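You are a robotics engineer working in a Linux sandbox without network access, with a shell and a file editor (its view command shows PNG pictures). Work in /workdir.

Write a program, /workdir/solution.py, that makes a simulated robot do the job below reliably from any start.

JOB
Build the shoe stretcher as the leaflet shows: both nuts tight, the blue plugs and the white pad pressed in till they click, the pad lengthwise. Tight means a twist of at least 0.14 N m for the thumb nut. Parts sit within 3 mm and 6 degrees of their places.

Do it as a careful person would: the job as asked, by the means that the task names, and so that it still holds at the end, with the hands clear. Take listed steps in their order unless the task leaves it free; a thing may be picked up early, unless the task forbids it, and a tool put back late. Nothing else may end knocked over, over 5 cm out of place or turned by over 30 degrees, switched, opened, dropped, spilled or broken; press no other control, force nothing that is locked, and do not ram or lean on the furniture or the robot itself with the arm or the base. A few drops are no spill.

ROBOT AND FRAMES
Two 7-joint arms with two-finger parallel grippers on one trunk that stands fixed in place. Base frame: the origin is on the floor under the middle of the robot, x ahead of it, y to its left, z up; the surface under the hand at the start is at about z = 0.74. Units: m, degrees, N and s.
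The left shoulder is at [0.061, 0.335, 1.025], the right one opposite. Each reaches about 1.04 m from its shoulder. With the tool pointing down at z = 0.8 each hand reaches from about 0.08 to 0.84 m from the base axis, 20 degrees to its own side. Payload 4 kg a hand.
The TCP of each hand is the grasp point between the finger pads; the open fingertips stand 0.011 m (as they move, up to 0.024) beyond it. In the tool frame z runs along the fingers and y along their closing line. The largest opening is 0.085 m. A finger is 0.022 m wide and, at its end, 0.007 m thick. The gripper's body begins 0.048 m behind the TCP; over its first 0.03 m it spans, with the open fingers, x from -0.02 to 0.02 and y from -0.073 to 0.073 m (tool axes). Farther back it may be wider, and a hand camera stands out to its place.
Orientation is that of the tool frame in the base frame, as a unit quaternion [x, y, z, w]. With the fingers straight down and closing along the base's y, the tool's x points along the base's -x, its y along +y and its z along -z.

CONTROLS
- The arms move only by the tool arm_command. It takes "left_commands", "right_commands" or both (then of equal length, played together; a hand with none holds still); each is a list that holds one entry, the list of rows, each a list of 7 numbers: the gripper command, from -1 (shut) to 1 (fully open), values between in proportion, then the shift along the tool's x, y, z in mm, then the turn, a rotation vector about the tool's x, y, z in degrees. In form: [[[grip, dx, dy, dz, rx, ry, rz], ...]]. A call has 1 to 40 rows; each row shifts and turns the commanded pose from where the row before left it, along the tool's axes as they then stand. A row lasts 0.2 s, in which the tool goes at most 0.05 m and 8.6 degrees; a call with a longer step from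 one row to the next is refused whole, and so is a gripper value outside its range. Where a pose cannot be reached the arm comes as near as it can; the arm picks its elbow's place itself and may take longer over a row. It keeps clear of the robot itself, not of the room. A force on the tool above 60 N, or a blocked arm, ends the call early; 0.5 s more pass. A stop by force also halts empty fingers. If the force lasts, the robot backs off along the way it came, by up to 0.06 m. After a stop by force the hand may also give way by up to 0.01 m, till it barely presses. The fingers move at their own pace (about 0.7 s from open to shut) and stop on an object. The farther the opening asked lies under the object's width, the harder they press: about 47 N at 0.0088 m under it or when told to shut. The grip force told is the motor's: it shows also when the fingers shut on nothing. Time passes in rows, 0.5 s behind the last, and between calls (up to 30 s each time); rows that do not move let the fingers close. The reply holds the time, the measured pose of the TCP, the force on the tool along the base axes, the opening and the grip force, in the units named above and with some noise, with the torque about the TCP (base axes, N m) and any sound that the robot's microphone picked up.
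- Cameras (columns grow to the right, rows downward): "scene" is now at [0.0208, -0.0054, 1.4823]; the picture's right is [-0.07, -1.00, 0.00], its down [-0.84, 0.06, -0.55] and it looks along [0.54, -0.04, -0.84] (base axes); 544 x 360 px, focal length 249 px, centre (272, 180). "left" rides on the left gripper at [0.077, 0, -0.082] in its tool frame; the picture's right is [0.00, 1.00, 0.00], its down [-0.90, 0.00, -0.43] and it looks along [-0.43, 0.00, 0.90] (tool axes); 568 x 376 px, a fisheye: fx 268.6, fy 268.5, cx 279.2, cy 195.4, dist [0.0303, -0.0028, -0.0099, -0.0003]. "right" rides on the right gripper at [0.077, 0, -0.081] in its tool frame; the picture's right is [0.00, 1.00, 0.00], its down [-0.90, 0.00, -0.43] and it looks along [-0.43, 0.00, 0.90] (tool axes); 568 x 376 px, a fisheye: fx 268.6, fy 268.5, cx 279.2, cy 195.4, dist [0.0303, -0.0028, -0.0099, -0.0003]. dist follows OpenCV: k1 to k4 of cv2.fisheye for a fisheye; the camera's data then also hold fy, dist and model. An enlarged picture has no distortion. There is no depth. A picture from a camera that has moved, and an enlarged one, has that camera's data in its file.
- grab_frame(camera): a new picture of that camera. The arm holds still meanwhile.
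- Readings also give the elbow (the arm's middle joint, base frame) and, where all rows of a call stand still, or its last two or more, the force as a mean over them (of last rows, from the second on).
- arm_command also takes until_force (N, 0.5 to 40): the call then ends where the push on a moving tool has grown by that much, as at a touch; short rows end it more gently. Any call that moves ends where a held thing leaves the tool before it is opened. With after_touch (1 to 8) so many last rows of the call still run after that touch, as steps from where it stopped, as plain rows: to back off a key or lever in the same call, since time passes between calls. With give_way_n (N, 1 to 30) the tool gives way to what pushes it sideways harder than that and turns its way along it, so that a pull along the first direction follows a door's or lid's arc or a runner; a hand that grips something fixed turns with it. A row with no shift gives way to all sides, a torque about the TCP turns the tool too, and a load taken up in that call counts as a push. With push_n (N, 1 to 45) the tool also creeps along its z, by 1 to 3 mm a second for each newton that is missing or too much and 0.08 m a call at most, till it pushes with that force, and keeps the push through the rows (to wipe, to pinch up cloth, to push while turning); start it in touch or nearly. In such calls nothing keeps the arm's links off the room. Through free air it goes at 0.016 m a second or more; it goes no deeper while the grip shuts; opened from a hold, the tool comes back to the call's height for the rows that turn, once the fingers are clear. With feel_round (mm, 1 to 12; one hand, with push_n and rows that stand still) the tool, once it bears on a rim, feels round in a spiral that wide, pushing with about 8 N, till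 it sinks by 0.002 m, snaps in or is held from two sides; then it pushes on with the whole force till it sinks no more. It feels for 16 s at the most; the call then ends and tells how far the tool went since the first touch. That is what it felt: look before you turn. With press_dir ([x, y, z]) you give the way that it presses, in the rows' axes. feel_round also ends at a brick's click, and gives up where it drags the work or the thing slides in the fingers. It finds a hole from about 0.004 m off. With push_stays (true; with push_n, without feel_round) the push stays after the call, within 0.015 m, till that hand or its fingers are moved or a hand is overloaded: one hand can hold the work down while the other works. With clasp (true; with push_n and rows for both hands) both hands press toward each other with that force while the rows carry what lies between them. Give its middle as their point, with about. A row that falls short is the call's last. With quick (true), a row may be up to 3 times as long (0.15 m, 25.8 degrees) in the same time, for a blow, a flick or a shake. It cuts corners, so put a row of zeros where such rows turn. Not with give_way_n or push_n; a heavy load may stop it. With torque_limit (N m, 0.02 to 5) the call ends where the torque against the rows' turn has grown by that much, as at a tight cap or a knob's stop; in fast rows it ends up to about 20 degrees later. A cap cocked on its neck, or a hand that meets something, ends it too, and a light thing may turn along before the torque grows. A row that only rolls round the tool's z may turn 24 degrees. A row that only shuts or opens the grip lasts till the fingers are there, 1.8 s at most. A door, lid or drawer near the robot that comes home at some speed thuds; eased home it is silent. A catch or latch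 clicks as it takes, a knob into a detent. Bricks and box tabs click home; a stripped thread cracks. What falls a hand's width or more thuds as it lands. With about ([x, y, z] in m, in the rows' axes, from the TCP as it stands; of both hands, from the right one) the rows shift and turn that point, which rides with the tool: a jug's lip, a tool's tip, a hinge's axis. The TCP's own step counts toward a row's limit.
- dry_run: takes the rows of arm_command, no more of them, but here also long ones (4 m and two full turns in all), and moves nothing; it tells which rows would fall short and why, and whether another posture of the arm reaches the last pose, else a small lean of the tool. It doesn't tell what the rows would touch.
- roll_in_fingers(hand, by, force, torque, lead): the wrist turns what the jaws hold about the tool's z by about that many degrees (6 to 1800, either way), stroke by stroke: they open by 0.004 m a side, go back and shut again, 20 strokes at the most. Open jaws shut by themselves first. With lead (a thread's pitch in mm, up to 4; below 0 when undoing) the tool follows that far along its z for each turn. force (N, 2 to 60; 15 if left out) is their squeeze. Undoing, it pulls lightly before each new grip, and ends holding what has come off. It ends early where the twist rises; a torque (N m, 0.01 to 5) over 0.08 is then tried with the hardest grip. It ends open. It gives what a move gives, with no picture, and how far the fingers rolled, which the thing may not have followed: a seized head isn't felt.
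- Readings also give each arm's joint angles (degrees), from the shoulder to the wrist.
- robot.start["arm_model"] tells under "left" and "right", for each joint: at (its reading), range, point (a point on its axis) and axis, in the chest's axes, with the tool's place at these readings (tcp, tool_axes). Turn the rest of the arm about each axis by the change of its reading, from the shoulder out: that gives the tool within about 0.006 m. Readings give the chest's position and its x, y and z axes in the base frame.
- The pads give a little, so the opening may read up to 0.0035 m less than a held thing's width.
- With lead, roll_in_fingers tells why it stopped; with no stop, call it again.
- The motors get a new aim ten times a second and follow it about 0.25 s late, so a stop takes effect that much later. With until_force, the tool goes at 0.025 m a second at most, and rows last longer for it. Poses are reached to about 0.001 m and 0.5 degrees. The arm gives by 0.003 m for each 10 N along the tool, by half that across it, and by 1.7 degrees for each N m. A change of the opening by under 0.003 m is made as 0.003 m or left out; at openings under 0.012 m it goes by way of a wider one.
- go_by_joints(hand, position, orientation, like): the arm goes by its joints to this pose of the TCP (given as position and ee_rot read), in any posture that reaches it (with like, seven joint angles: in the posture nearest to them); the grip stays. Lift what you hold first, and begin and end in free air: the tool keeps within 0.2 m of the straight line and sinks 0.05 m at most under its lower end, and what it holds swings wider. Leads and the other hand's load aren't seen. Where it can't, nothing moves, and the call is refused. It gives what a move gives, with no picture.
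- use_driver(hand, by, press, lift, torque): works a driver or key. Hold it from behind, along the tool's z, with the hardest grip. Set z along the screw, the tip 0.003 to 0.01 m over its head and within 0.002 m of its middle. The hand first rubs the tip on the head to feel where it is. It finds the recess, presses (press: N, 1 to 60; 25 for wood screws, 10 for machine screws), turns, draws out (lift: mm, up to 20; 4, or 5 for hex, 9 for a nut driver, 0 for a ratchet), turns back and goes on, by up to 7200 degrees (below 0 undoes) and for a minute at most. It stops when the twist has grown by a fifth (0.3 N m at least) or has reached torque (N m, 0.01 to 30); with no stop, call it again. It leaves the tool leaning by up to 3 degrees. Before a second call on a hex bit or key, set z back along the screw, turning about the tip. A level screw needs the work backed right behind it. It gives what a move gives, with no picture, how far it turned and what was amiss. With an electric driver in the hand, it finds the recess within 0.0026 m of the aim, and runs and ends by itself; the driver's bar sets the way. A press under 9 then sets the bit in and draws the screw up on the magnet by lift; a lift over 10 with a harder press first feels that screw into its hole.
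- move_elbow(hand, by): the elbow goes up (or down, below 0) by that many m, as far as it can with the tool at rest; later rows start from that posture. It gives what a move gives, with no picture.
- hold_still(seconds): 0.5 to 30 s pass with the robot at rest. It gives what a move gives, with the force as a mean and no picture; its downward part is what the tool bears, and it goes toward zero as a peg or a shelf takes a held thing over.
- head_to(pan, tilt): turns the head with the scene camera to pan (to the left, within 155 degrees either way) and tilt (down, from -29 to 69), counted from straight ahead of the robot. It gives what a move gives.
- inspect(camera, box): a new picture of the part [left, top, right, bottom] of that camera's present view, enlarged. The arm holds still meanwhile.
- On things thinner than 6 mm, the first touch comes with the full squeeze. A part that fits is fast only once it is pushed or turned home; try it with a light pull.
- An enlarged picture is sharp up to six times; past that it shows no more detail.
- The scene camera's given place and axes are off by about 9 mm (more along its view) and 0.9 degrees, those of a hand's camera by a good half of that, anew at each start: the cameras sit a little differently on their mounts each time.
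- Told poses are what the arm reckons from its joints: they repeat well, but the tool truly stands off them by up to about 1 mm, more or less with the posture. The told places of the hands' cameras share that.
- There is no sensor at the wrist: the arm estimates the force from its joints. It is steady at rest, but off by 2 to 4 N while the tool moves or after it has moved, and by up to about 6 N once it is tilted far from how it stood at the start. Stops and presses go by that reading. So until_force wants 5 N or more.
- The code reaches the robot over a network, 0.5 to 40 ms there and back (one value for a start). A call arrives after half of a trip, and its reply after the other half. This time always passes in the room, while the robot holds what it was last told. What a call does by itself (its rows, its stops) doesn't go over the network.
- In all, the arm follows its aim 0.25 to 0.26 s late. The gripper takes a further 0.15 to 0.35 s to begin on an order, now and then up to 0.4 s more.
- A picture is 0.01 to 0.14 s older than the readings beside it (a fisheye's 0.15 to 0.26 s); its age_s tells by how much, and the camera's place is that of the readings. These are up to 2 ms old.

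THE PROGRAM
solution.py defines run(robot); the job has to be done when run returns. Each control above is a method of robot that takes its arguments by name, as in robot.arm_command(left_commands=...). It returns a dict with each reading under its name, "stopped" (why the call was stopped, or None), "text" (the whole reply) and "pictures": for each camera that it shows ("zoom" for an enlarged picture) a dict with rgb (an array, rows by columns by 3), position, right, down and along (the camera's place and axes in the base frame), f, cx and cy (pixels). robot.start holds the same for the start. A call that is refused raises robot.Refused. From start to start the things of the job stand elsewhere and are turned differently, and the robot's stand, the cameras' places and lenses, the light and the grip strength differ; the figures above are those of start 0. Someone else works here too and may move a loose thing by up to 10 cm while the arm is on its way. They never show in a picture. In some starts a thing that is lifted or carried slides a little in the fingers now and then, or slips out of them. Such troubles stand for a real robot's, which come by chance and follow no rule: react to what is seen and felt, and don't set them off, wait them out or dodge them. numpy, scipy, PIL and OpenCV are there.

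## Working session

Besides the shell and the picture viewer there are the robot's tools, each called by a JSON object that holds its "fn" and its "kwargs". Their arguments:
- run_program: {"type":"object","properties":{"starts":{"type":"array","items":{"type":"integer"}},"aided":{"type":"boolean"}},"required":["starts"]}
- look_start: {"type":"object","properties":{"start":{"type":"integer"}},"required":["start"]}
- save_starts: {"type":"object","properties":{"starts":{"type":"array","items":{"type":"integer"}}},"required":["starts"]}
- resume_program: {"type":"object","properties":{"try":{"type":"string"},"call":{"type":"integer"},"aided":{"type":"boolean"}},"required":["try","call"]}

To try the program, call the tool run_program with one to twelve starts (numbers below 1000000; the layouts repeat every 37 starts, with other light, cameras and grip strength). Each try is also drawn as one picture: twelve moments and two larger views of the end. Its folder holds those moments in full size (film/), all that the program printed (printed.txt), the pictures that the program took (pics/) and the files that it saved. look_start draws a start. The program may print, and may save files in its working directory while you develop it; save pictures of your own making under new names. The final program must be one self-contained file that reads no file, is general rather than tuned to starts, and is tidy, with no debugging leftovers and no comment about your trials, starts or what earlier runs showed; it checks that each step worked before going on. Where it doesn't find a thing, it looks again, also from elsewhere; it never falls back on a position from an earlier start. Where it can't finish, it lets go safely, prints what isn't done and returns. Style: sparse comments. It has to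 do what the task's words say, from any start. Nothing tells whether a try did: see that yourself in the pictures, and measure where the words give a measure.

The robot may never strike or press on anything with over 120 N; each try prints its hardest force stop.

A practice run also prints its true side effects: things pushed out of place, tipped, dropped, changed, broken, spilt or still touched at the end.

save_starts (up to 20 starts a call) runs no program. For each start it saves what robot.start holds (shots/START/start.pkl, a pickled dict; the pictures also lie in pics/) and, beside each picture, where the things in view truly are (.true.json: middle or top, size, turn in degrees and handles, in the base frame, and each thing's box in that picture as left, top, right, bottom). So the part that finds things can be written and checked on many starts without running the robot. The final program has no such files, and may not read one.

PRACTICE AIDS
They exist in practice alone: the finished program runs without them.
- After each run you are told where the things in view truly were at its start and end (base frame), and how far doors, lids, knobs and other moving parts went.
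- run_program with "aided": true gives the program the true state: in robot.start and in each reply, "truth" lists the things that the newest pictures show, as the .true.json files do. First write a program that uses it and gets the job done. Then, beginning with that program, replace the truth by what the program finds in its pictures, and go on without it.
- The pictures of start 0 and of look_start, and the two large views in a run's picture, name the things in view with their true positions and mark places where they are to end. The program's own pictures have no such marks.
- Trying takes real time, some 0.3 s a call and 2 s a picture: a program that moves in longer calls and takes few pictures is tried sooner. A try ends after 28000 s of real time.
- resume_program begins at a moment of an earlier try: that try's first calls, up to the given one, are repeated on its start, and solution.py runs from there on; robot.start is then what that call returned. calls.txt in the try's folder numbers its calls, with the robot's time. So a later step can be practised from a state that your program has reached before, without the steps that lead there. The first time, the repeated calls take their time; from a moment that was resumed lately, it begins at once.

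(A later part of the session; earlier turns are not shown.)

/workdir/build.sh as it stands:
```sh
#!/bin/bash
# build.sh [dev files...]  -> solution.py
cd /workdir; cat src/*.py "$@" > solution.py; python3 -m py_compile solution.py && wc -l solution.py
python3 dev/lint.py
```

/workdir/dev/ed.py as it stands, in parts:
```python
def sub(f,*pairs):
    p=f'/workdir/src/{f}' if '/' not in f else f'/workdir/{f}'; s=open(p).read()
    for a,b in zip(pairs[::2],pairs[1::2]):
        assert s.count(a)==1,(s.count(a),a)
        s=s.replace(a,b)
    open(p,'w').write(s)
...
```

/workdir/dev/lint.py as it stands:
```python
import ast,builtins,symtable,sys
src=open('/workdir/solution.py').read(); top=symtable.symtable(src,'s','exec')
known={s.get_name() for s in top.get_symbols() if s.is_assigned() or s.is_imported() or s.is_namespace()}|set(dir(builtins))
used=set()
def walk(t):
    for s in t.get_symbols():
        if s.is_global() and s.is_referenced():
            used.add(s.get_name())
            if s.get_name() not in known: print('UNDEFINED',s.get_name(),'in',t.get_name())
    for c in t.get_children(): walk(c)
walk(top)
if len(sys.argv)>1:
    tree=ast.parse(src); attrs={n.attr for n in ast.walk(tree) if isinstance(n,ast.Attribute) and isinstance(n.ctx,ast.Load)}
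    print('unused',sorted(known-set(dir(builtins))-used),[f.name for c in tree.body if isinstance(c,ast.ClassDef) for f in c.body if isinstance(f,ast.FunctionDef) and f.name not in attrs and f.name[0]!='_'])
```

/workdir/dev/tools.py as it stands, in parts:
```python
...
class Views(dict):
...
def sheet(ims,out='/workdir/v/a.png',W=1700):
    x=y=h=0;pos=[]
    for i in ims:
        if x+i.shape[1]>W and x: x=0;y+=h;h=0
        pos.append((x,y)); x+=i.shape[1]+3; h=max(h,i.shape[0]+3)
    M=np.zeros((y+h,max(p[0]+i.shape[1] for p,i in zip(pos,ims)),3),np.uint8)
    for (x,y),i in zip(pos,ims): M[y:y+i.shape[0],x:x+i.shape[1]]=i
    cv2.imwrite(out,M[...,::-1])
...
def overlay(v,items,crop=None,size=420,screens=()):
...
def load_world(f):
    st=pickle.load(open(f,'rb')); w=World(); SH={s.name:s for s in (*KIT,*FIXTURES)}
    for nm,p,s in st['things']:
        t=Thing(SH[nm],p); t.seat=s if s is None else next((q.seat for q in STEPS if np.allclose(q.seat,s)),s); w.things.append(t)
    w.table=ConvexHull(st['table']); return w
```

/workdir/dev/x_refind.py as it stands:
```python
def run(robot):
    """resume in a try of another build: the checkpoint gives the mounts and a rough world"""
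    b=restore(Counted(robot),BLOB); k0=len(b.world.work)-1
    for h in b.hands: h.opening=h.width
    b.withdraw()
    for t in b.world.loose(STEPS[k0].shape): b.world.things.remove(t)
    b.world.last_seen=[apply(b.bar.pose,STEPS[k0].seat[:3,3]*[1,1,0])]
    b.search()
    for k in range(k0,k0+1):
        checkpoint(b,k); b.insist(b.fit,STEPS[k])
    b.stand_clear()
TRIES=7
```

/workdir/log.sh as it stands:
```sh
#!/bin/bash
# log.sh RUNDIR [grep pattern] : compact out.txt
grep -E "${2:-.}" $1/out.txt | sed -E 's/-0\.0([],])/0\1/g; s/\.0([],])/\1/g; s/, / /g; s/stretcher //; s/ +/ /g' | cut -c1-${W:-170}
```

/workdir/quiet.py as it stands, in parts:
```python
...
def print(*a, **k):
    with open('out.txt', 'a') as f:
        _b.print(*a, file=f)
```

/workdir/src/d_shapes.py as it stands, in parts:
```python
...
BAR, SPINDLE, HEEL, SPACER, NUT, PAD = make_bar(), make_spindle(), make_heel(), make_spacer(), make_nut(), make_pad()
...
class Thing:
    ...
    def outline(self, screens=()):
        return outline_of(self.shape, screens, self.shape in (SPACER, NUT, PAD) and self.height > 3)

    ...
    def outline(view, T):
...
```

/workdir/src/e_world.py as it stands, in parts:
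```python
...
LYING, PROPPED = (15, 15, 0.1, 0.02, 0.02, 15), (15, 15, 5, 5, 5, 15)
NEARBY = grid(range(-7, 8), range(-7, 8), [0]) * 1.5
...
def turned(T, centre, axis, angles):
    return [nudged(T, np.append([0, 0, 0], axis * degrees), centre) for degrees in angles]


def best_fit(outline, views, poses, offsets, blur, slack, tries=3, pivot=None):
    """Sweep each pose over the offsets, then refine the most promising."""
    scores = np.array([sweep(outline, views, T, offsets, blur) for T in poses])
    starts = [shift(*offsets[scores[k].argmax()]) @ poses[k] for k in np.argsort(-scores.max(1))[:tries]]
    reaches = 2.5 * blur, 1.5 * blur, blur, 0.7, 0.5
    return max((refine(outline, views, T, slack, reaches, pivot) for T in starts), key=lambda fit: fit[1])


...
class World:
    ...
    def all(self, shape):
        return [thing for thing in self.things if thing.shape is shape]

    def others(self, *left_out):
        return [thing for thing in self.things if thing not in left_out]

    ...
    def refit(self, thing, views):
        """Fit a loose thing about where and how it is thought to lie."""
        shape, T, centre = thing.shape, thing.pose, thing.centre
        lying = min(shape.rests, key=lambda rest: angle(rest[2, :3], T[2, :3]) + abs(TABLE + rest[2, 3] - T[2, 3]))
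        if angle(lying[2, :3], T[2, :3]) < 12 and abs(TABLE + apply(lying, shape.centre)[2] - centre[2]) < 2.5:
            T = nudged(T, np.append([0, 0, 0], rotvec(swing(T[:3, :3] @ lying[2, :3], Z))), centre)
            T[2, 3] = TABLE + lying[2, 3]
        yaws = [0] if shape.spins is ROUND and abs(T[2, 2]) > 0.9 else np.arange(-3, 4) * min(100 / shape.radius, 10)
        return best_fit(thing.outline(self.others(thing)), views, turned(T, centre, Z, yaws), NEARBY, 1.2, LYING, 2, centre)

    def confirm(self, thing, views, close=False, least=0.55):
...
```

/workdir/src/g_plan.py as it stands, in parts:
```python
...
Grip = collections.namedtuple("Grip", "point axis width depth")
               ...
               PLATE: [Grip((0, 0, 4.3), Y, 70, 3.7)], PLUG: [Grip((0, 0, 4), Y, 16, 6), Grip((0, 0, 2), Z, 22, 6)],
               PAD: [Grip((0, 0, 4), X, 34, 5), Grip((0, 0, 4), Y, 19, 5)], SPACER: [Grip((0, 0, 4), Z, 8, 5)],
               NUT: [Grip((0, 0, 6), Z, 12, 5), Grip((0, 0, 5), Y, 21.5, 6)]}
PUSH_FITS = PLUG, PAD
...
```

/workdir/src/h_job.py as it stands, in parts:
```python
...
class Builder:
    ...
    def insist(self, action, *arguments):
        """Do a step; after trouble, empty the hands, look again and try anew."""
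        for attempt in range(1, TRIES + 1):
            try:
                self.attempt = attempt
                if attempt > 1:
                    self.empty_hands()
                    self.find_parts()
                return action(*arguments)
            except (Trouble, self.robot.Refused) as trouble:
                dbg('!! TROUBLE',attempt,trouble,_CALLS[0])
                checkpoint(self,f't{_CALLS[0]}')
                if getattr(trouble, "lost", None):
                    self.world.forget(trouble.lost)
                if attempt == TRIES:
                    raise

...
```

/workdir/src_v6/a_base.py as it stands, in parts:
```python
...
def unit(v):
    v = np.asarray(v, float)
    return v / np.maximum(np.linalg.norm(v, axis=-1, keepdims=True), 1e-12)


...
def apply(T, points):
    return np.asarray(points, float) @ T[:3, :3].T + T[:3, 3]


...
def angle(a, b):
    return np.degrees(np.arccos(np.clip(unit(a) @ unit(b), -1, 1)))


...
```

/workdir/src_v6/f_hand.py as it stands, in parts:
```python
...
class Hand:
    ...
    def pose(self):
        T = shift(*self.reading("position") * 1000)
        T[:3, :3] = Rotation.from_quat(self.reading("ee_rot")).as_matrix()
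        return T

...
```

```bash
cd /workdir && cat > /tmp/t1.py <<'E'
exec(open('/workdir/dev/tools.py').read())
d='runs/054_start28'; V=Views(d); W=load_world(d+'/ck_12.pkl'); pad=W.all(PAD)[0]; print(pad.centre, pad.pose[2,:3])
ims=[]
for pair in ((3,4),(5,6),(17,18),(23,24),(27,28),(29,30)):
    vs=[V[n] for n in pair]
    o=pad.outline(W.others(pad))
    for name,slack in (('lying',LYING),('z',(15,15,5,.02,.02,15)),('prop',PROPPED)):
        ray=(vs[0].eye-pad.centre); ray/=ray[2]
        offs=NEARBY if name=='lying' else (NEARBY[::2,None]+np.outer(np.arange(-12,13,3),ray)).reshape(-1,3)
        T,s=best_fit(o,vs,turned(pad.pose,pad.centre,Z,range(-15,16,5)),offs,1.2,slack,2,pad.centre)
        print(pair,name,apply(T,PAD.centre),round(angle(T[2,:3],-Z)),round(s,2))
        if pair in((5,6),(23,24)) and name!='z': ims+=[overlay(v,[(PAD,T)],crop=1.4,size=300,screens=W.others(pad)) for v in vs]
sheet(ims,W=1250)
E
python3 /tmp/t1.py; grep -o "instep pad middle[^;]*" runs/051_start28/*.txt | head; ls runs/051_start28
```

```text
[ 361.34 -242.56  782.76] [ 0.  0. -1.]
(3, 4) lying [ 361.34 -242.53  782.76] 0 0.77
(3, 4) z [ 358.78 -243.15  777.15] 0 0.91
(3, 4) prop [ 359.08 -243.25  780.36] 21 0.99
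(5, 6) lying [ 358.83 -243.96  782.76] 0 0.82
(5, 6) z [ 360.05 -243.77  780.32] 0 0.95
(5, 6) prop [ 359.47 -243.84  781.24] 19 1.0
(17, 18) lying [ 366.78 -243.1   782.75] 0 0.83
(17, 18) z [ 361.02 -244.32  771.96] 0 1.0
(17, 18) prop [ 361.08 -244.37  772.99] 7 1.0
(23, 24) lying [ 356.58 -244.2   782.75] 0 0.6
(23, 24) z [ 360.35 -244.94  772.33] 0 1.0
(23, 24) prop [ 360.44 -245.03  772.98] 6 1.0
(27, 28) lying [ 366.09 -242.41  782.76] 0 0.79
(27, 28) z [ 362.2  -243.85  774.3 ] 0 1.0
(27, 28) prop [ 361.98 -244.03  774.22] 6 1.0
(29, 30) lying [ 360.24 -250.25  782.76] 0 0.59
(29, 30) z [ 359.77 -247.05  773.3 ] 0 0.95
(29, 30) prop [ 359.94 -247.13  772.77] 5 0.95
calls.txt
film
film.png
pics
printed.txt
solution.py
```

View /workdir/v/a.png

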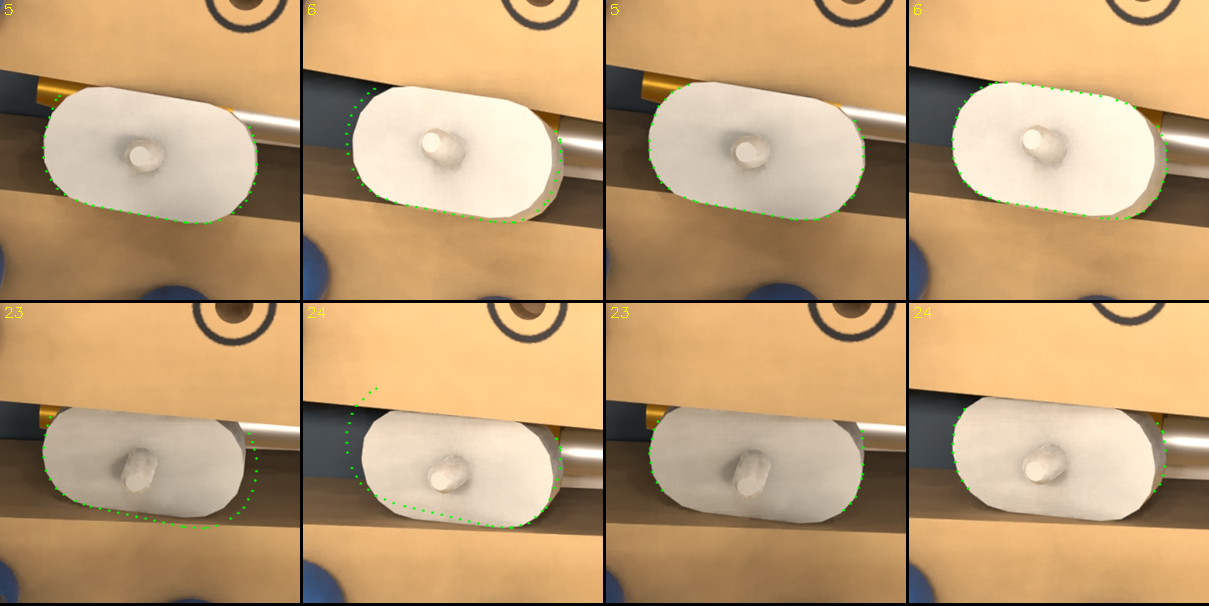

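```bash
cd /workdir && cat > /tmp/e.py <<'E'
exec(open('/workdir/dev/ed.py').read())
sub('e_world.py','''        return best_fit(thing.outline(self.others(thing)), views, turned(T, centre, Z, yaws), NEARBY, 1.2, LYING, 2, centre)
''','''        outline, poses = thing.outline(self.others(thing)), turned(T, centre, Z, yaws)
        fit = best_fit(outline, views, poses, NEARBY, 1.2, LYING, 2, centre)
        if thing.height > 3 and len(views) > 1:
            offsets = np.concatenate(NEARBY[::2, None] + np.outer(range(-12, 13, 4), unit(views[0].eye - centre)))
            propped = best_fit(outline, views, poses, offsets, 1.2, PROPPED, 2, centre)
            return propped if propped[1] > fit[1] + 0.04 else fit
        return fit
''')
sub('g_plan.py','''               PAD: [Grip((0, 0, 4), X, 34, 5), Grip((0, 0, 4), Y, 19, 5)], SPACER: [Grip((0, 0, 4), Z, 8, 5)],
               NUT: [Grip((0, 0, 6), Z, 12, 5), Grip((0, 0, 5), Y, 21.5, 6)]}''','''               PAD: [Grip((0, 0, 4), X, 34, 5), Grip((0, 0, 4), Y, 19, 5), *(Grip((0, 0, -12), axis, 5, 7) for axis in (X, Y))],
               SPACER: [Grip((0, 0, 4), Z, 8, 5)], NUT: [Grip((0, 0, 6), Z, 12, 5), Grip((0, 0, 5), Y, 21.5, 6)]}''')
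E
python3 /tmp/e.py && ./resume.sh runs/052_start28 12 dev/x_refind.py
```

```text
2129 solution.py
== checkpoint 12 call 473 1554s
```

{"fn": "resume_program", "kwargs": {"try": "051_start28", "call": 728}}

```text
start 28: the program ran to its end; ended at 2159 s after 49 calls; force stops 0; side effects: none; picture: runs/055_start28/film.png
truly, at the start (base frame, m): stretcher bar middle [0.803, 0.086, 0.771], turned -91.0 degrees; stretcher spindle middle [0.616, -0.05, 0.76], turned -90.0 degrees; left toe half middle [0.664, -0.356, 0.757], turned -86.0 degrees; right toe half middle [0.578, -0.375, 0.757], turned -71.0 degrees; heel block middle [0.371, 0.173, 0.763], turned 7.0 degrees; link plate middle [0.7, 0.067, 0.742], turned -31.0 degrees; spacer ring middle [0.498, 0.386, 0.744], turned -81.0 degrees; spacer ring middle [0.561, -0.053, 0.744], turned -20.0 degrees; thumb nut middle [0.438, 0.042, 0.746], turned -59.0 degrees; thumb nut middle [0.716, 0.276, 0.746], turned -118.0 degrees; pressure plug middle [0.655, -0.485, 0.748], turned 134.0 degrees; pressure plug middle [0.498, -0.531, 0.748], turned 46.0 degrees; pressure plug middle [0.552, -0.108, 0.748], turned -102.0 degrees; instep pad middle [0.718, -0.188, 0.752], turned -40.0 degrees
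truly, at the end (base frame, m): stretcher bar middle [0.365, -0.104, 0.771], turned -92.0 degrees; stretcher spindle middle [0.365, -0.089, 0.755], turned -92.0 degrees; left toe half middle [0.39, -0.236, 0.761], turned -90.0 degrees; right toe half middle [0.331, -0.234, 0.761], turned -93.0 degrees; heel block middle [0.368, -0.026, 0.767], turned -92.0 degrees; link plate middle [0.362, -0.169, 0.788], turned 88.0 degrees; spacer ring middle [0.386, -0.17, 0.782], turned 124.0 degrees; spacer ring middle [0.339, -0.168, 0.782], turned -115.0 degrees; thumb nut middle [0.339, -0.168, 0.797], turned 138.0 degrees; thumb nut middle [0.387, -0.17, 0.797], turned 81.0 degrees; pressure plug middle [0.384, -0.274, 0.781], turned 121.0 degrees; pressure plug middle [0.335, -0.276, 0.78], turned 6.0 degrees; pressure plug middle [0.392, -0.236, 0.781], turned 77.0 degrees; instep pad middle [0.332, -0.232, 0.781], turned -93.0 degrees
```

```bash
cd /workdir; ./log.sh $(ls -d runs/*_start28 | tail -1) 'confirm|TROUBLE|pick|searched|grasp|press' | head -50
```

```text
confirm instep pad [3 4] [-1 -0.3 -0.3 6.7 -16.2 -4.1] 0.98
searched; missing []
confirm instep pad [5 6] [0.1 -0.6 2.5 7.2 -2.4 -4.3] 1.0
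pick left instep pad [ 359.37 -243.84 782.26] lean 12.0 pass 14 [0.1 0.4 0.5 0 -0.1 -0.2] None
 grasp 5.3 5 44.6
 grasp 18.7 19 47.8
 press 16 805.5 [ 1.1 -1.4 16.6] []
 press 25 805.2 [ 0.1 -2.3 24.7] []
 press 32 804.2 [-1.3 -2.8 29.8] ['heard: snap']
```

```bash
cd /workdir; cp -r src src_v7; ./build.sh dev/rec.py; nproc; (for s in 1 2; do timeout 400 python3 dev/mock.py $s > /tmp/mock$s.txt 2>&1 & done; wait); tail -n 4 /tmp/mock1.txt /tmp/mock2.txt | cut -c1-200; ./build.sh dev/rec.py dev/x_drop.py; cat dev/rec.py | head -60
```

```text
2116 solution.py
2
==> /tmp/mock1.txt <==
The shoe stretcher is built.
1 51s calls 359 rows 3373 pics 92 fitted 13 []

==> /tmp/mock2.txt <==
The shoe stretcher is built.
2 55s calls 342 rows 3238 pics 89 fitted 13 []
2151 solution.py

import pickle as _pk, builtins as _b
np.set_printoptions(precision=2, suppress=True, linewidth=200)
def dbg(*a):
    with open('out.txt', 'a') as f:
        _b.print(*a, file=f)
_N = [0]
_shoot = Hand.shoot
def _rec_shoot(self, target, radius):
    v = _shoot(self, target, radius)
    _N[0] += 1; v.n = _N[0]
    with open('views.pkl', 'ab') as f:
        _pk.dump(dict(n=v.n, hand=self.name, f=v.f, cx=v.centre[0] + .5, cy=v.centre[1] + .5, camera=v.camera, tool=v.tool, width=v.width, target=np.array(target), radius=radius, mount=self.mount, q=self.reading('joint angles'), truth=_TRUTH[0]), f)
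    return v
Hand.shoot = _rec_shoot
def delta(A,B,p=None):
    p=A[:3,3] if p is None else p
    D=B@inv(A); return np.concatenate([apply(D,p)-p,rotvec(D)]).round(1).tolist()
def sounds(h):
    return [l for l in h.reply['text'].split('\n') if not l.startswith(('left_','right_','chest','head','clock','left joints','right joints','stopped in'))]
import time as _time
_TRUTH=[None]; _T0=_time.time(); _CALLS=[0]
class Counted:
    def __init__(s,r): s.r=r
    def __getattr__(s,n):
        a=getattr(s.r,n)
        if n in ('start','Refused'): return a
        def f(**k):
            _CALLS[0]+=1; r=a(**k); _TRUTH[0]=r.get('truth'); return r
        return f
SHAPES={s.name:s for s in (*KIT,*FIXTURES)}
def checkpoint(b,tag):
    th=b.world.things
    st=dict(calls=_CALLS[0],things=[(t.shape.name,t.pose,t.seat) for t in th],fast=[t.fast for t in th],poses=[(h.pose,h.width,h.reading('joint angles')) for h in b.hands],table=b.world.table.points[b.world.table.vertices],
            hands=[dict(opening=h.opening,hold=h.hold,mount=h.mount,told_mount=h.told_mount,lens=h.lens,load=th.index(h.load) if h.load else None) for h in b.hands])
    _pk.dump(st,open(f'ck_{tag}.pkl','wb')); str(tag)[0]=='t' or dbg('== checkpoint',tag,'call',_CALLS[0],f'{_time.time()-_T0:.0f}s')
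def restore(robot,blob):
    import base64
    st=_pk.loads(base64.b64decode(blob)); _CALLS[0]=st['calls']
    init=Hand.__init__
    def lite(h,robot,name): h.robot,h.name,h.reply,h.home=robot,name,robot.start,pointing_down([520, 440 * SIDE[name], TABLE + 210], 0); h.clearing=[500, 200 * SIDE[name], TABLE + 230]
    Hand.__init__=lite; b=Builder(robot); Hand.__init__=init
    for n,p,s in st['things']:
        t=Thing(SHAPES[n],p); t.seat=s if s is None else next((q.seat for q in STEPS if np.allclose(q.seat,s)),s); b.world.things.append(t)
    for t,f in zip(b.world.things,st.get('fast',[])): t.fast=f
    b.world.table=ConvexHull(st['table'])
    for h,d in zip(b.hands,st['hands']):
        h.__dict__.update(d); h.load=None if d['load'] is None else b.world.things[d['load']]
    return b
def side_view(b,L,p,yaws):
    ob=Obstacles(b.world,[],[hand_cloud(b.other(L).pose,60)])
    opts=[(strain(L.name,T)+abs(s-65)/6+d/200,T) for y in yaws for s in (45,55,65,72) for d in (220,280,340) for T in [camera_over(L,p,d,y,s)]]
    best=cheapest(opts,lambda o:0 if ob.clearance(L,o[1],OPEN)>20 else np.inf)
    if best:
        try: b.travel(L,best[1],alone=False); return True
        except Trouble as e: dbg(e)
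def state(b,hand,T,*a):
    B=b.bar.pose[:3,:3]
    dbg(*a,(B.T@(hand.pose-T)[:3,3]).round(1),(B.T@rotvec(hand.pose@inv(T))).round(1),(B.T@hand.reading('force')).round(1),'STOP' if hand.reply['stopped'] else '')
def heard(h,control):
```

{"fn": "run_program", "kwargs": {"starts": [1,4,8,9,14,20,24,30], "aided": true}}

```text
start 1: the program ran to its end; ended at 1716 s after 719 calls; force stops 0; side effects: none; picture: runs/056_start1/film.png
truly, at the start (base frame, m): stretcher bar middle [0.455, -0.162, 0.771], turned 78.0 degrees; stretcher spindle middle [0.666, 0.15, 0.76], turned -90.0 degrees; left toe half middle [0.697, -0.171, 0.757], turned -83.0 degrees; right toe half middle [0.597, -0.192, 0.757], turned -95.0 degrees; heel block middle [0.763, 0.142, 0.763], turned -1.0 degrees; link plate middle [0.79, 0.328, 0.742], turned 4.0 degrees; spacer ring middle [0.502, 0.269, 0.744], turned -92.0 degrees; spacer ring middle [0.636, 0.587, 0.744], turned 27.0 degrees; thumb nut middle [0.464, 0.45, 0.746], turned 155.0 degrees; thumb nut middle [0.711, 0.251, 0.746], turned -159.0 degrees; pressure plug middle [0.568, -0.023, 0.748], turned -135.0 degrees; pressure plug middle [0.89, -0.306, 0.748], turned -43.0 degrees; pressure plug middle [0.818, -0.31, 0.748], turned 57.0 degrees; instep pad middle [0.774, -0.167, 0.752], turned -53.0 degrees
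truly, at the end (base frame, m): stretcher bar middle [0.435, -0.077, 0.771], turned 91.0 degrees; stretcher spindle middle [0.436, -0.092, 0.755], turned 91.0 degrees; left toe half middle [0.404, 0.054, 0.761], turned 93.0 degrees; right toe half middle [0.462, 0.055, 0.761], turned 90.0 degrees; heel block middle [0.437, -0.155, 0.767], turned 91.0 degrees; link plate middle [0.451, 0.023, 0.78], turned 81.0 degrees; spacer ring middle [0.421, 0.211, 0.744], turned -22.0 degrees; spacer ring middle [0.398, -0.045, 0.744], turned 13.0 degrees; thumb nut middle [0.571, 0.091, 0.746], turned -142.0 degrees; thumb nut middle [0.36, 0.049, 0.75], turned 53.0 degrees; pressure plug middle [0.431, 0.067, 0.765], turned -155.0 degrees; pressure plug middle [0.89, -0.306, 0.748], turned -43.0 degrees; pressure plug middle [0.57, -0.001, 0.748], turned 179.0 degrees; instep pad middle [0.774, -0.167, 0.752], turned -53.0 degrees
failed 6 no grasp reaches the link plate
failed 12 the right hand has no free way

start 4: the program ran to its end; ended at 2305 s after 954 calls; force stops 0; side effects: none; picture: runs/056_start4/film.png
truly, at the start (base frame, m): stretcher bar middle [0.406, 0.012, 0.771], turned -170.0 degrees; stretcher spindle middle [0.616, 0.05, 0.76], turned -90.0 degrees; left toe half middle [0.68, -0.276, 0.757], turned -90.0 degrees; right toe half middle [0.609, -0.225, 0.757], turned -77.0 degrees; heel block middle [0.714, 0.069, 0.763], turned -2.0 degrees; link plate middle [0.813, 0.195, 0.742], turned 22.0 degrees; spacer ring middle [0.695, 0.15, 0.744], turned 145.0 degrees; spacer ring middle [0.738, 0.178, 0.744], turned -15.0 degrees; thumb nut middle [0.436, 0.315, 0.746], turned -68.0 degrees; thumb nut middle [0.589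, 0.333, 0.746], turned 100.0 degrees; pressure plug middle [0.832, -0.426, 0.748], turned -37.0 degrees; pressure plug middle [0.422, -0.171, 0.748], turned -119.0 degrees; pressure plug middle [0.767, -0.333, 0.748], turned -72.0 degrees; instep pad middle [0.705, -0.12, 0.752], turned -75.0 degrees
truly, at the end (base frame, m): 
failed 4 the spacer ring is not where it was

start 8: the program ran to its end; ended at 2506 s after 987 calls; force stops 0; side effects: none; picture: runs/056_start8/film.png
truly, at the start (base frame, m): stretcher bar middle [0.387, -0.013, 0.771], turned 119.0 degrees; stretcher spindle middle [0.616, 0.0, 0.76], turned -90.0 degrees; left toe half middle [0.779, -0.286, 0.757], turned -92.0 degrees; right toe half middle [0.534, -0.201, 0.757], turned -97.0 degrees; heel block middle [0.709, 0.436, 0.763], turned -164.0 degrees; link plate middle [0.565, 0.232, 0.742], turned 13.0 degrees; spacer ring middle [0.544, 0.323, 0.744], turned -93.0 degrees; spacer ring middle [0.661, 0.149, 0.744], turned -94.0 degrees; thumb nut middle [0.53, 0.081, 0.746], turned 18.0 degrees; thumb nut middle [0.542, 0.124, 0.746], turned -16.0 degrees; pressure plug middle [0.456, -0.301, 0.748], turned -152.0 degrees; pressure plug middle [0.712, -0.368, 0.748], turned 166.0 degrees; pressure plug middle [0.478, -0.563, 0.748], turned 166.0 degrees; instep pad middle [0.898, -0.328, 0.752], turned 107.0 degrees; leaflet middle [0.896, 0.063, 0.873], turned -108.0 degrees
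truly, at the end (base frame, m): stretcher bar middle [0.391, 0.003, 0.771], turned 90.0 degrees; stretcher spindle middle [0.391, -0.011, 0.755], turned 90.0 degrees; left toe half middle [0.362, 0.134, 0.761], turned 91.0 degrees; right toe half middle [0.419, 0.134, 0.761], turned 90.0 degrees; heel block middle [0.391, -0.075, 0.767], turned 90.0 degrees; link plate middle [0.366, 0.093, 0.78], turned 90.0 degrees; spacer ring middle [0.331, 0.047, 0.744], turned -93.0 degrees; spacer ring middle [0.51, 0.0, 0.744], turned -39.0 degrees; thumb nut middle [0.51, 0.09, 0.746], turned 138.0 degrees; thumb nut middle [0.373, 0.094, 0.789], turned 63.0 degrees; pressure plug middle [0.51, 0.19, 0.75], turned 115.0 degrees; pressure plug middle [0.306, 0.034, 0.748], turned -80.0 degrees; pressure plug middle [0.362, 0.146, 0.789], turned -72.0 degrees; instep pad middle [0.387, 0.16, 0.779], turned -90.0 degrees
failed 6 no grasp reaches the link plate
failed 12 no grasp reaches the instep pad

start 9: the program ran to its end; ended at 1899 s after 821 calls; force stops 0; side effects: none; picture: runs/056_start9/film.png
truly, at the start (base frame, m): stretcher bar middle [0.478, -0.129, 0.771], turned 110.0 degrees; stretcher spindle middle [0.616, -0.05, 0.76], turned -90.0 degrees; left toe half middle [0.718, -0.263, 0.757], turned -93.0 degrees; right toe half middle [0.599, -0.391, 0.757], turned -92.0 degrees; heel block middle [0.62, 0.177, 0.763], turned -178.0 degrees; link plate middle [0.735, 0.134, 0.742], turned -31.0 degrees; spacer ring middle [0.487, 0.089, 0.744], turned -157.0 degrees; spacer ring middle [0.684, 0.087, 0.744], turned -50.0 degrees; thumb nut middle [0.531, 0.155, 0.746], turned 148.0 degrees; thumb nut middle [0.765, 0.265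, 0.746], turned 113.0 degrees; pressure plug middle [0.521, -0.314, 0.748], turned -140.0 degrees; pressure plug middle [0.675, -0.603, 0.748], turned -179.0 degrees; pressure plug middle [0.507, -0.405, 0.748], turned -117.0 degrees; instep pad middle [0.417, -0.356, 0.752], turned -105.0 degrees
truly, at the end (base frame, m): stretcher bar middle [0.374, -0.076, 0.771], turned 91.0 degrees; stretcher spindle middle [0.374, -0.089, 0.755], turned 91.0 degrees; left toe half middle [0.345, 0.055, 0.761], turned 90.0 degrees; right toe half middle [0.401, 0.055, 0.761], turned 90.0 degrees; heel block middle [0.376, -0.154, 0.767], turned 91.0 degrees; link plate middle [0.395, 0.009, 0.78], turned 102.0 degrees; spacer ring middle [0.48, -0.09, 0.744], turned -82.0 degrees; spacer ring middle [0.565, -0.112, 0.747], turned -23.0 degrees; thumb nut middle [0.39, -0.039, 0.754], turned 175.0 degrees; thumb nut middle [0.509, 0.031, 0.746], turned 162.0 degrees; pressure plug middle [0.345, 0.057, 0.786], turned -38.0 degrees; pressure plug middle [0.508, 0.129, 0.75], turned 84.0 degrees; pressure plug middle [0.373, 0.097, 0.748], turned -143.0 degrees; instep pad middle [0.512, -0.179, 0.752], turned -75.0 degrees
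failed 6 no grasp reaches the link plate

start 14: the program ran to its end; ended at 2206 s after 853 calls; force stops 0; side effects: none; picture: runs/056_start14/film.png
truly, at the start (base frame, m): stretcher bar middle [0.785, -0.004, 0.771], turned -99.0 degrees; stretcher spindle middle [0.616, -0.05, 0.76], turned -90.0 degrees; left toe half middle [0.736, -0.288, 0.757], turned -71.0 degrees; right toe half middle [0.59, -0.363, 0.757], turned -79.0 degrees; heel block middle [0.448, 0.301, 0.763], turned 149.0 degrees; link plate middle [0.577, 0.185, 0.742], turned -14.0 degrees; spacer ring middle [0.551, -0.049, 0.744], turned 116.0 degrees; spacer ring middle [0.523, 0.291, 0.744], turned 80.0 degrees; thumb nut middle [0.701, 0.127, 0.746], turned 77.0 degrees; thumb nut middle [0.677, 0.319, 0.746], turned 170.0 degrees; pressure plug middle [0.444, -0.399, 0.748], turned 174.0 degrees; pressure plug middle [0.704, -0.597, 0.748], turned 14.0 degrees; pressure plug middle [0.56, -0.208, 0.748], turned 178.0 degrees; instep pad middle [0.764, -0.617, 0.752], turned -60.0 degrees
truly, at the end (base frame, m): stretcher bar middle [0.391, 0.027, 0.771], turned -88.0 degrees; stretcher spindle middle [0.39, 0.04, 0.755], turned -88.0 degrees; left toe half middle [0.426, -0.102, 0.761], turned -85.0 degrees; right toe half middle [0.367, -0.105, 0.761], turned -90.0 degrees; heel block middle [0.388, 0.106, 0.767], turned -88.0 degrees; link plate middle [0.37, -0.079, 0.78], turned -90.0 degrees; spacer ring middle [0.43, -0.053, 0.782], turned 6.0 degrees; spacer ring middle [0.51, 0.0, 0.744], turned -13.0 degrees; thumb nut middle [0.599, 0.12, 0.746], turned -68.0 degrees; thumb nut middle [0.511, 0.12, 0.746], turned -158.0 degrees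; pressure plug middle [0.539, -0.089, 0.748], turned -144.0 degrees; pressure plug middle [0.704, -0.597, 0.748], turned 14.0 degrees; pressure plug middle [0.414, -0.093, 0.786], turned 15.0 degrees; instep pad middle [0.398, -0.145, 0.753], turned 100.0 degrees
failed 6 no grasp reaches the link plate
failed 12 no grasp reaches the instep pad

start 20: the program ran to its end; ended at 2506 s after 1044 calls; force stops 0; side effects: none; picture: runs/056_start20/film.png
truly, at the start (base frame, m): stretcher bar middle [0.434, -0.277, 0.771], turned 51.0 degrees; stretcher spindle middle [0.616, -0.049, 0.76], turned -90.0 degrees; left toe half middle [0.682, -0.326, 0.757], turned -91.0 degrees; right toe half middle [0.61, -0.401, 0.757], turned -84.0 degrees; heel block middle [0.722, 0.318, 0.763], turned -103.0 degrees; link plate middle [0.718, 0.172, 0.742], turned -23.0 degrees; spacer ring middle [0.571, 0.366, 0.744], turned 1.0 degrees; spacer ring middle [0.693, -0.001, 0.744], turned -105.0 degrees; thumb nut middle [0.578, 0.287, 0.746], turned 32.0 degrees; thumb nut middle [0.557, 0.022, 0.746], turned 171.0 degrees; pressure plug middle [0.427, -0.471, 0.748], turned 173.0 degrees; pressure plug middle [0.876, -0.39, 0.748], turned -102.0 degrees; pressure plug middle [0.748, -0.384, 0.748], turned 8.0 degrees; instep pad middle [0.726, -0.509, 0.752], turned 65.0 degrees
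truly, at the end (base frame, m): stretcher bar middle [0.376, -0.124, 0.771], turned 88.0 degrees; stretcher spindle middle [0.376, -0.137, 0.755], turned 88.0 degrees; left toe half middle [0.352, 0.008, 0.761], turned 90.0 degrees; right toe half middle [0.411, 0.006, 0.761], turned 85.0 degrees; heel block middle [0.374, -0.202, 0.767], turned 90.0 degrees; link plate middle [0.48, -0.15, 0.742], turned 0.0 degrees; spacer ring middle [0.352, -0.046, 0.782], turned -34.0 degrees; spacer ring middle [0.54, -0.061, 0.744], turned -50.0 degrees; thumb nut middle [0.511, 0.03, 0.746], turned -176.0 degrees; pressure plug middle [0.248, 0.016, 0.75], turned -94.0 degrees; pressure plug middle [0.514, 0.116, 0.748], turned 172.0 degrees; instep pad middle [0.383, 0.01, 0.771], turned -89.0 degrees
failed 12 no grasp reaches the instep pad

start 24: the program ran to its end; ended at 2536 s after 1002 calls; force stops 0; side effects: none; picture: runs/056_start24/film.png
truly, at the start (base frame, m): stretcher bar middle [0.482, 0.117, 0.771], turned 114.0 degrees; stretcher spindle middle [0.616, 0.05, 0.76], turned -90.0 degrees; left toe half middle [0.66, -0.271, 0.757], turned -99.0 degrees; right toe half middle [0.559, -0.236, 0.757], turned -84.0 degrees; heel block middle [0.443, 0.334, 0.763], turned -61.0 degrees; link plate middle [0.79, 0.171, 0.742], turned -18.0 degrees; spacer ring middle [0.669, 0.464, 0.744], turned -119.0 degrees; spacer ring middle [0.743, 0.369, 0.744], turned 136.0 degrees; thumb nut middle [0.665, 0.507, 0.746], turned 86.0 degrees; thumb nut middle [0.696, 0.237, 0.746], turned 94.0 degrees; pressure plug middle [0.473, -0.402, 0.748], turned -155.0 degrees; pressure plug middle [0.712, -0.516, 0.748], turned 54.0 degrees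; pressure plug middle [0.372, -0.067, 0.748], turned -114.0 degrees; instep pad middle [0.744, -0.272, 0.752], turned 34.0 degrees
truly, at the end (base frame, m): stretcher bar middle [0.467, -0.066, 0.771], turned 80.0 degrees; stretcher spindle middle [0.465, -0.079, 0.755], turned 80.0 degrees; left toe half middle [0.46, 0.068, 0.761], turned 82.0 degrees; right toe half middle [0.519, 0.058, 0.761], turned 78.0 degrees; heel block middle [0.454, -0.143, 0.767], turned 80.0 degrees; link plate middle [0.36, 0.06, 0.742], turned 0.0 degrees; spacer ring middle [0.391, 0.18, 0.744], turned -68.0 degrees; spacer ring middle [0.484, 0.038, 0.763], turned 146.0 degrees; thumb nut middle [0.482, 0.013, 0.769], turned 79.0 degrees; thumb nut middle [0.48, 0.004, 0.784], turned 170.0 degrees; pressure plug middle [0.477, 0.243, 0.748], turned -2.0 degrees; pressure plug middle [0.712, -0.516, 0.748], turned 54.0 degrees; pressure plug middle [0.373, -0.069, 0.751], turned -36.0 degrees; instep pad middle [0.488, 0.048, 0.775], turned -96.0 degrees
failed 7 no grasp reaches the thumb nut
failed 12 the fingers missed the instep pad

start 30: the program ran to its end; ended at 1678 s after 720 calls; force stops 0; side effects: none; picture: runs/056_start30/film.png
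truly, at the start (base frame, m): stretcher bar middle [0.394, 0.128, 0.771], turned -162.0 degrees; stretcher spindle middle [0.616, 0.1, 0.76], turned -90.0 degrees; left toe half middle [0.689, -0.173, 0.757], turned -79.0 degrees; right toe half middle [0.581, -0.191, 0.757], turned -60.0 degrees; heel block middle [0.795, 0.36, 0.763], turned -97.0 degrees; link plate middle [0.677, 0.258, 0.742], turned -2.0 degrees; spacer ring middle [0.606, 0.474, 0.744], turned -140.0 degrees; spacer ring middle [0.463, 0.379, 0.744], turned 175.0 degrees; thumb nut middle [0.459, 0.327, 0.746], turned 37.0 degrees; thumb nut middle [0.577, 0.595, 0.746], turned -18.0 degrees; pressure plug middle [0.749, -0.328, 0.748], turned -110.0 degrees; pressure plug middle [0.667, -0.454, 0.748], turned 141.0 degrees; pressure plug middle [0.568, -0.444, 0.748], turned -77.0 degrees; instep pad middle [0.409, -0.218, 0.752], turned 90.0 degrees
truly, at the end (base frame, m): stretcher bar middle [0.39, 0.075, 0.771], turned -89.0 degrees; stretcher spindle middle [0.39, 0.09, 0.755], turned -89.0 degrees; left toe half middle [0.421, -0.056, 0.761], turned -88.0 degrees; right toe half middle [0.364, -0.057, 0.761], turned -89.0 degrees; heel block middle [0.388, 0.153, 0.767], turned -88.0 degrees; link plate middle [0.509, 0.06, 0.742], turned -150.0 degrees; spacer ring middle [0.427, -0.03, 0.782], turned 62.0 degrees; spacer ring middle [0.511, -0.06, 0.744], turned 82.0 degrees; thumb nut middle [0.393, 0.009, 0.781], turned 153.0 degrees; thumb nut middle [0.511, 0.18, 0.746], turned -55.0 degrees; pressure plug middle [0.749, -0.328, 0.748], turned -110.0 degrees; pressure plug middle [0.412, -0.058, 0.789], turned 66.0 degrees; pressure plug middle [0.57, -0.137, 0.751],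 turned 10.0 degrees; instep pad middle [0.409, -0.218, 0.752], turned 90.0 degrees
failed 12 the right hand has no free way
```

```bash
cd /workdir; for d in runs/056_start*; do echo "=== $d"; W=130 ./log.sh $d '##|TROUBLE' | sed 's/!! TROUBLE//; s/ the / /g'; done
```

```text
=== runs/056_start1
## DROP link plate call 194 view 44 [([23 35 5] 5 -47)]
 1 no grasp reaches link plate 205
 2 no grasp reaches link plate 219
## DROP link plate call 238 view 57 [([97 -15 40] 0 -9)]
 1 no grasp reaches link plate 249
 2 no grasp reaches link plate 277
 3 no grasp reaches link plate 305
 4 no grasp reaches link plate 333
 5 link plate was not found 356
 6 no grasp reaches link plate 381
 7 no grasp reaches link plate 409
## FAILED no grasp reaches link plate
## DROP spacer ring call 446 view 142 [([104 39 41] 0 -109)]
## DROP spacer ring call 466 view 147 [([102 41 41] 0 -109) ([30 38 3] 0 -78)]
## DROP thumb nut call 501 view 155 [([525 -33 5] 0 64) ([125 75 9] 90 -38)]
## DROP thumb nut call 521 view 160 [([81 20 43] 0 118) ([125 75 9] 90 -38)]
## DROP pressure plug call 590 view 178 [([145 2 24] 33 114)]
## DROP pressure plug call 623 view 185 [([145 1 24] 33 114) ([92 34 48] 0 -176)]
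 1 fingers missed pressure plug 643
 2 fingers missed pressure plug 662
 1 right hand has no free way 711
 2 right hand has no free way 713
 3 right hand has no free way 715
 4 right hand has no free way 717
 5 right hand has no free way 719
 6 right hand has no free way 719
 7 right hand has no free way 719
## FAILED right hand has no free way
=== runs/056_start14
## DROP link plate call 173 view 38 [([105 -25 40] 0 -2)]
 1 no grasp reaches link plate 204
 2 no grasp reaches link plate 232
 3 no grasp reaches link plate 260
 4 no grasp reaches link plate 288
 5 no grasp reaches link plate 316
 6 no grasp reaches link plate 344
 7 no grasp reaches link plate 372
## FAILED no grasp reaches link plate
## DROP spacer ring call 410 view 135 [([81 30 42] 0 89) ([-262 134 4] 0 169)]
## DROP spacer ring call 430 view 140 [([81 30 42] 0 89) ([24 48 4] 0 72)]
## DROP thumb nut call 463 view 147 [([90 -2 46] 150 -60)]
## DROP thumb nut call 483 view 152 [([90 -2 46] 150 -59)]
 1 thumb nut lies otherwise than thought 512
 2 thumb nut is not where it was 519
 3 thumb nut is not where it was 533
## DROP pressure plug call 595 view 182 [([428 44 7] 90 -97) ([133 19 48] 0 -177)]
 1 fingers met something over pressure plug 616
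 2 fingers met something over pressure plug 634
## DROP pressure plug call 668 view 201 [([122 22 45] 90 -79)]
## DROP instep pad call 741 view 214 [([169 5 39] 5 -124)]
 1 fingers missed instep pad 763
 2 fingers met something over instep pad 783
 3 fingers missed instep pad 804
 4 no grasp reaches instep pad 815
 5 no grasp reaches instep pad 823
 6 fingers missed instep pad 841
 7 no grasp reaches instep pad 852
## FAILED no grasp reaches instep pad
=== runs/056_start20
## DROP link plate call 188 view 41 [([23 -16 15] 21 -7)]
 1 fingers missed link plate 221
## DROP link plate call 240 view 55 []
 1 no grasp reaches link plate 251
 2 no grasp reaches link plate 266
## DROP spacer ring call 300 view 70 [([80 22 41] 180 -119)]
 1 spacer ring is hemmed in 315
## DROP spacer ring call 337 view 79 [([83 21 41] 180 -119) ([36 50 3] 0 -123)]
 1 fingers missed spacer ring 353
## DROP thumb nut call 387 view 91 [([99 -11 43] 180 -89)]
## DROP thumb nut call 407 view 96 [([102 -12 43] 180 -89)]
 1 no grasp reaches thumb nut 433
 2 thumb nut lies otherwise than thought 480
## DROP pressure plug call 581 view 148 [([-346 -60 7] 90 84) ([112 19 48] 0 151)]
 1 fingers met something over pressure plug 621
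 2 pressure plug lies otherwise than thought 656
## DROP pressure plug call 700 view 187 [([136 131 8] 120 178) ([100 16 44] 90 73)]
 1 pressure plug lies otherwise than thought 735
## DROP instep pad call 827 view 225 [([129 -1 36] 27 180)]
 1 fingers met something over instep pad 864
 2 fingers missed instep pad 903
 3 no grasp reaches instep pad 933
 4 no grasp reaches instep pad 961
 5 instep pad is hemmed in 993
 6 no grasp reaches instep pad 1014
 7 no grasp reaches instep pad 1043
## FAILED no grasp reaches instep pad
=== runs/056_start24
 1 spindle slipped out of fingers 53
 1 right toe half is not where it was 150
## DROP link plate call 231 view 55 [([27 22 13] 19 172)]
 1 no grasp reaches link plate 262
 2 no grasp reaches link plate 276
## DROP link plate call 296 view 76 [([100 29 39] 180 1)]
 1 no grasp reaches link plate 327
 2 no grasp reaches link plate 335
## DROP spacer ring call 367 view 100 [([85 19 41] 0 -148)]
 1 spacer ring slipped out of fingers 385
## DROP spacer ring call 406 view 111 [([85 19 41] 0 -148) ([108 2 22] 170 66)]
## DROP thumb nut call 475 view 129 [([81 12 43] 0 36)]
## DROP thumb nut call 495 view 134 [([82 -1 29] 93 2) ([72 1 43] 30 93)]
 1 thumb nut is hemmed in 531
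 2 no grasp reaches thumb nut 533
 3 no grasp reaches thumb nut 558
 4 no grasp reaches thumb nut 591
 5 no grasp reaches thumb nut 614
 6 thumb nut lies otherwise than thought 648
 7 no grasp reaches thumb nut 669
## FAILED no grasp reaches thumb nut
## DROP pressure plug call 704 view 213 [([622 95 5] 90 -166) ([-12 92 6] 90 165)]
 1 pressure plug slipped out of fingers 745
## DROP pressure plug call 778 view 234 [([119 35 47] 0 -14) ([-11 92 9] 153 -116)]
 1 pressure plug lies otherwise than thought 794
 2 fingers missed pressure plug 805
## DROP instep pad call 869 view 254 [([119 1 41] 66 -155)]
 1 fingers met something over instep pad 888
 2 fingers met something over instep pad 904
 3 fingers met something over instep pad 923
 4 fingers missed instep pad 943
 5 fingers met something over instep pad 959
 6 fingers missed instep pad 979
 7 fingers missed instep pad 999
## FAILED fingers missed instep pad
=== runs/056_start30
 1 spindle slipped out of fingers 54
 2 no grasp reaches spindle 68
 3 spindle slipped out of fingers 85
 1 heel block slipped out of fingers 146
## DROP link plate call 261 view 63 [([-28 -30 13] 163 8)]
 1 link plate is hemmed in 275
 2 no grasp reaches link plate 283
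 3 no grasp reaches link plate 293
## DROP link plate call 310 view 77 [([-7 -85 2] 0 -59)]
## DROP spacer ring call 344 view 84 [([105 33 42] 0 151) ([-303 75 4] 0 -96)]
## DROP spacer ring call 364 view 89 [([106 37 42] 0 151) ([34 48 4] 0 171)]
 1 thumb nut slipped out of fingers 394
## DROP thumb nut call 413 view 101 [([66 4 41] 40 -118)]
## DROP thumb nut call 476 view 117 [([66 3 41] 40 -118) ([30 62 6] 180 -5)]
## DROP pressure plug call 589 view 146 []
## DROP pressure plug call 642 view 161 [([133 19 49] 0 154)]
 1 right hand has no free way 702
 2 right hand has no free way 704
 3 right hand has no free way 706
 4 right hand has no free way 708
 5 right hand has no free way 710
 6 right hand has no free way 712
 7 right hand has no free way 714
## FAILED right hand has no free way
=== runs/056_start4
## DROP link plate call 191 view 44 [([88 27 40] 0 2)]
## DROP link plate call 246 view 60 [([15 45 5] 176 176)]
## DROP spacer ring call 295 view 70 []
## DROP spacer ring call 315 view 75 []
 1 spacer ring is not where it was 330
 2 spacer ring is not where it was 344
 3 spacer ring is not where it was 358
 4 spacer ring is not where it was 372
 5 spacer ring is not where it was 386
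 6 spacer ring is not where it was 400
 7 spacer ring is not where it was 414
## FAILED spacer ring is not where it was
## DROP thumb nut call 433 view 122 []
## DROP thumb nut call 453 view 127 []
 1 no grasp reaches thumb nut 484
 2 thumb nut is hemmed in 520
## DROP pressure plug call 603 view 179 []
 1 fingers met something over pressure plug 642
## DROP pressure plug call 699 view 209 []
 1 instep pad lies otherwise than thought 780
## DROP instep pad call 825 view 246 []
## DROP instep pad call 892 view 264 []
=== runs/056_start8
## DROP link plate call 179 view 41 [([36 -27 13] 18 175)]
 1 no grasp reaches link plate 190
 2 no grasp reaches link plate 204
## DROP link plate call 224 view 54 [([90 22 40] 180 0)]
 1 no grasp reaches link plate 255
 2 no grasp reaches link plate 283
 3 no grasp reaches link plate 311
 4 no grasp reaches link plate 339
 5 no grasp reaches link plate 367
 6 no grasp reaches link plate 395
 7 no grasp reaches link plate 423
## FAILED no grasp reaches link plate
## DROP spacer ring call 460 view 151 [([83 21 46] 0 -120)]
## DROP spacer ring call 480 view 156 [([39 41 3] 0 -172) ([82 20 46] 0 -119)]
## DROP thumb nut call 516 view 164 [([77 -142 5] 0 -72) ([91 15 48] 0 -27)]
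## DROP thumb nut call 537 view 169 [([13 26 8] 165 102) ([91 17 48] 0 -28)]
 1 fingers missed thumb nut 562
 2 thumb nut lies otherwise than thought 577
## DROP pressure plug call 645 view 194 [([30 85 7] 90 -170)]
## DROP pressure plug call 679 view 201 [([30 82 7] 90 -170) ([142 26 48] 180 -162)]
## DROP instep pad call 787 view 228 []
## DROP instep pad call 843 view 243 [([157 2 38] 109 180)]
 1 no grasp reaches instep pad 874
 2 no grasp reaches instep pad 902
 3 no grasp reaches instep pad 930
 4 no grasp reaches instep pad 958
 5 no grasp reaches instep pad 970
 6 no grasp reaches instep pad 978
 7 no grasp reaches instep pad 986
## FAILED no grasp reaches instep pad
=== runs/056_start9
 1 left toe half lies otherwise than thought 93
 2 left toe half lies otherwise than thought 99
 3 left toe half lies otherwise than thought 105
## DROP link plate call 185 view 44 [([84 -21 40] 0 11)]
 1 no grasp reaches link plate 216
 2 no grasp reaches link plate 244
 3 no grasp reaches link plate 272
 4 link plate is hemmed in 305
 5 no grasp reaches link plate 307
 6 no grasp reaches link plate 337
 7 no grasp reaches link plate 365
## FAILED no grasp reaches link plate
## DROP spacer ring call 403 view 131 [([44 44 3] 0 -176)]
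## DROP spacer ring call 423 view 136 [([44 45 3] 0 -177)]
## DROP thumb nut call 458 view 143 [([38 -12 13] 90 85)]
## DROP thumb nut call 489 view 150 [([37 -12 13] 90 84) ([97 42 43] 0 80)]
## DROP pressure plug call 538 view 160 [([-239 -141 7] 90 129) ([173 3 7] 73 126)]
## DROP pressure plug call 587 view 173 [([134 31 45] 94 -128) ([174 3 7] 73 127)]
## DROP instep pad call 690 view 200 []
## DROP instep pad call 759 view 218 [([74 -75 11] 180 136)]
```

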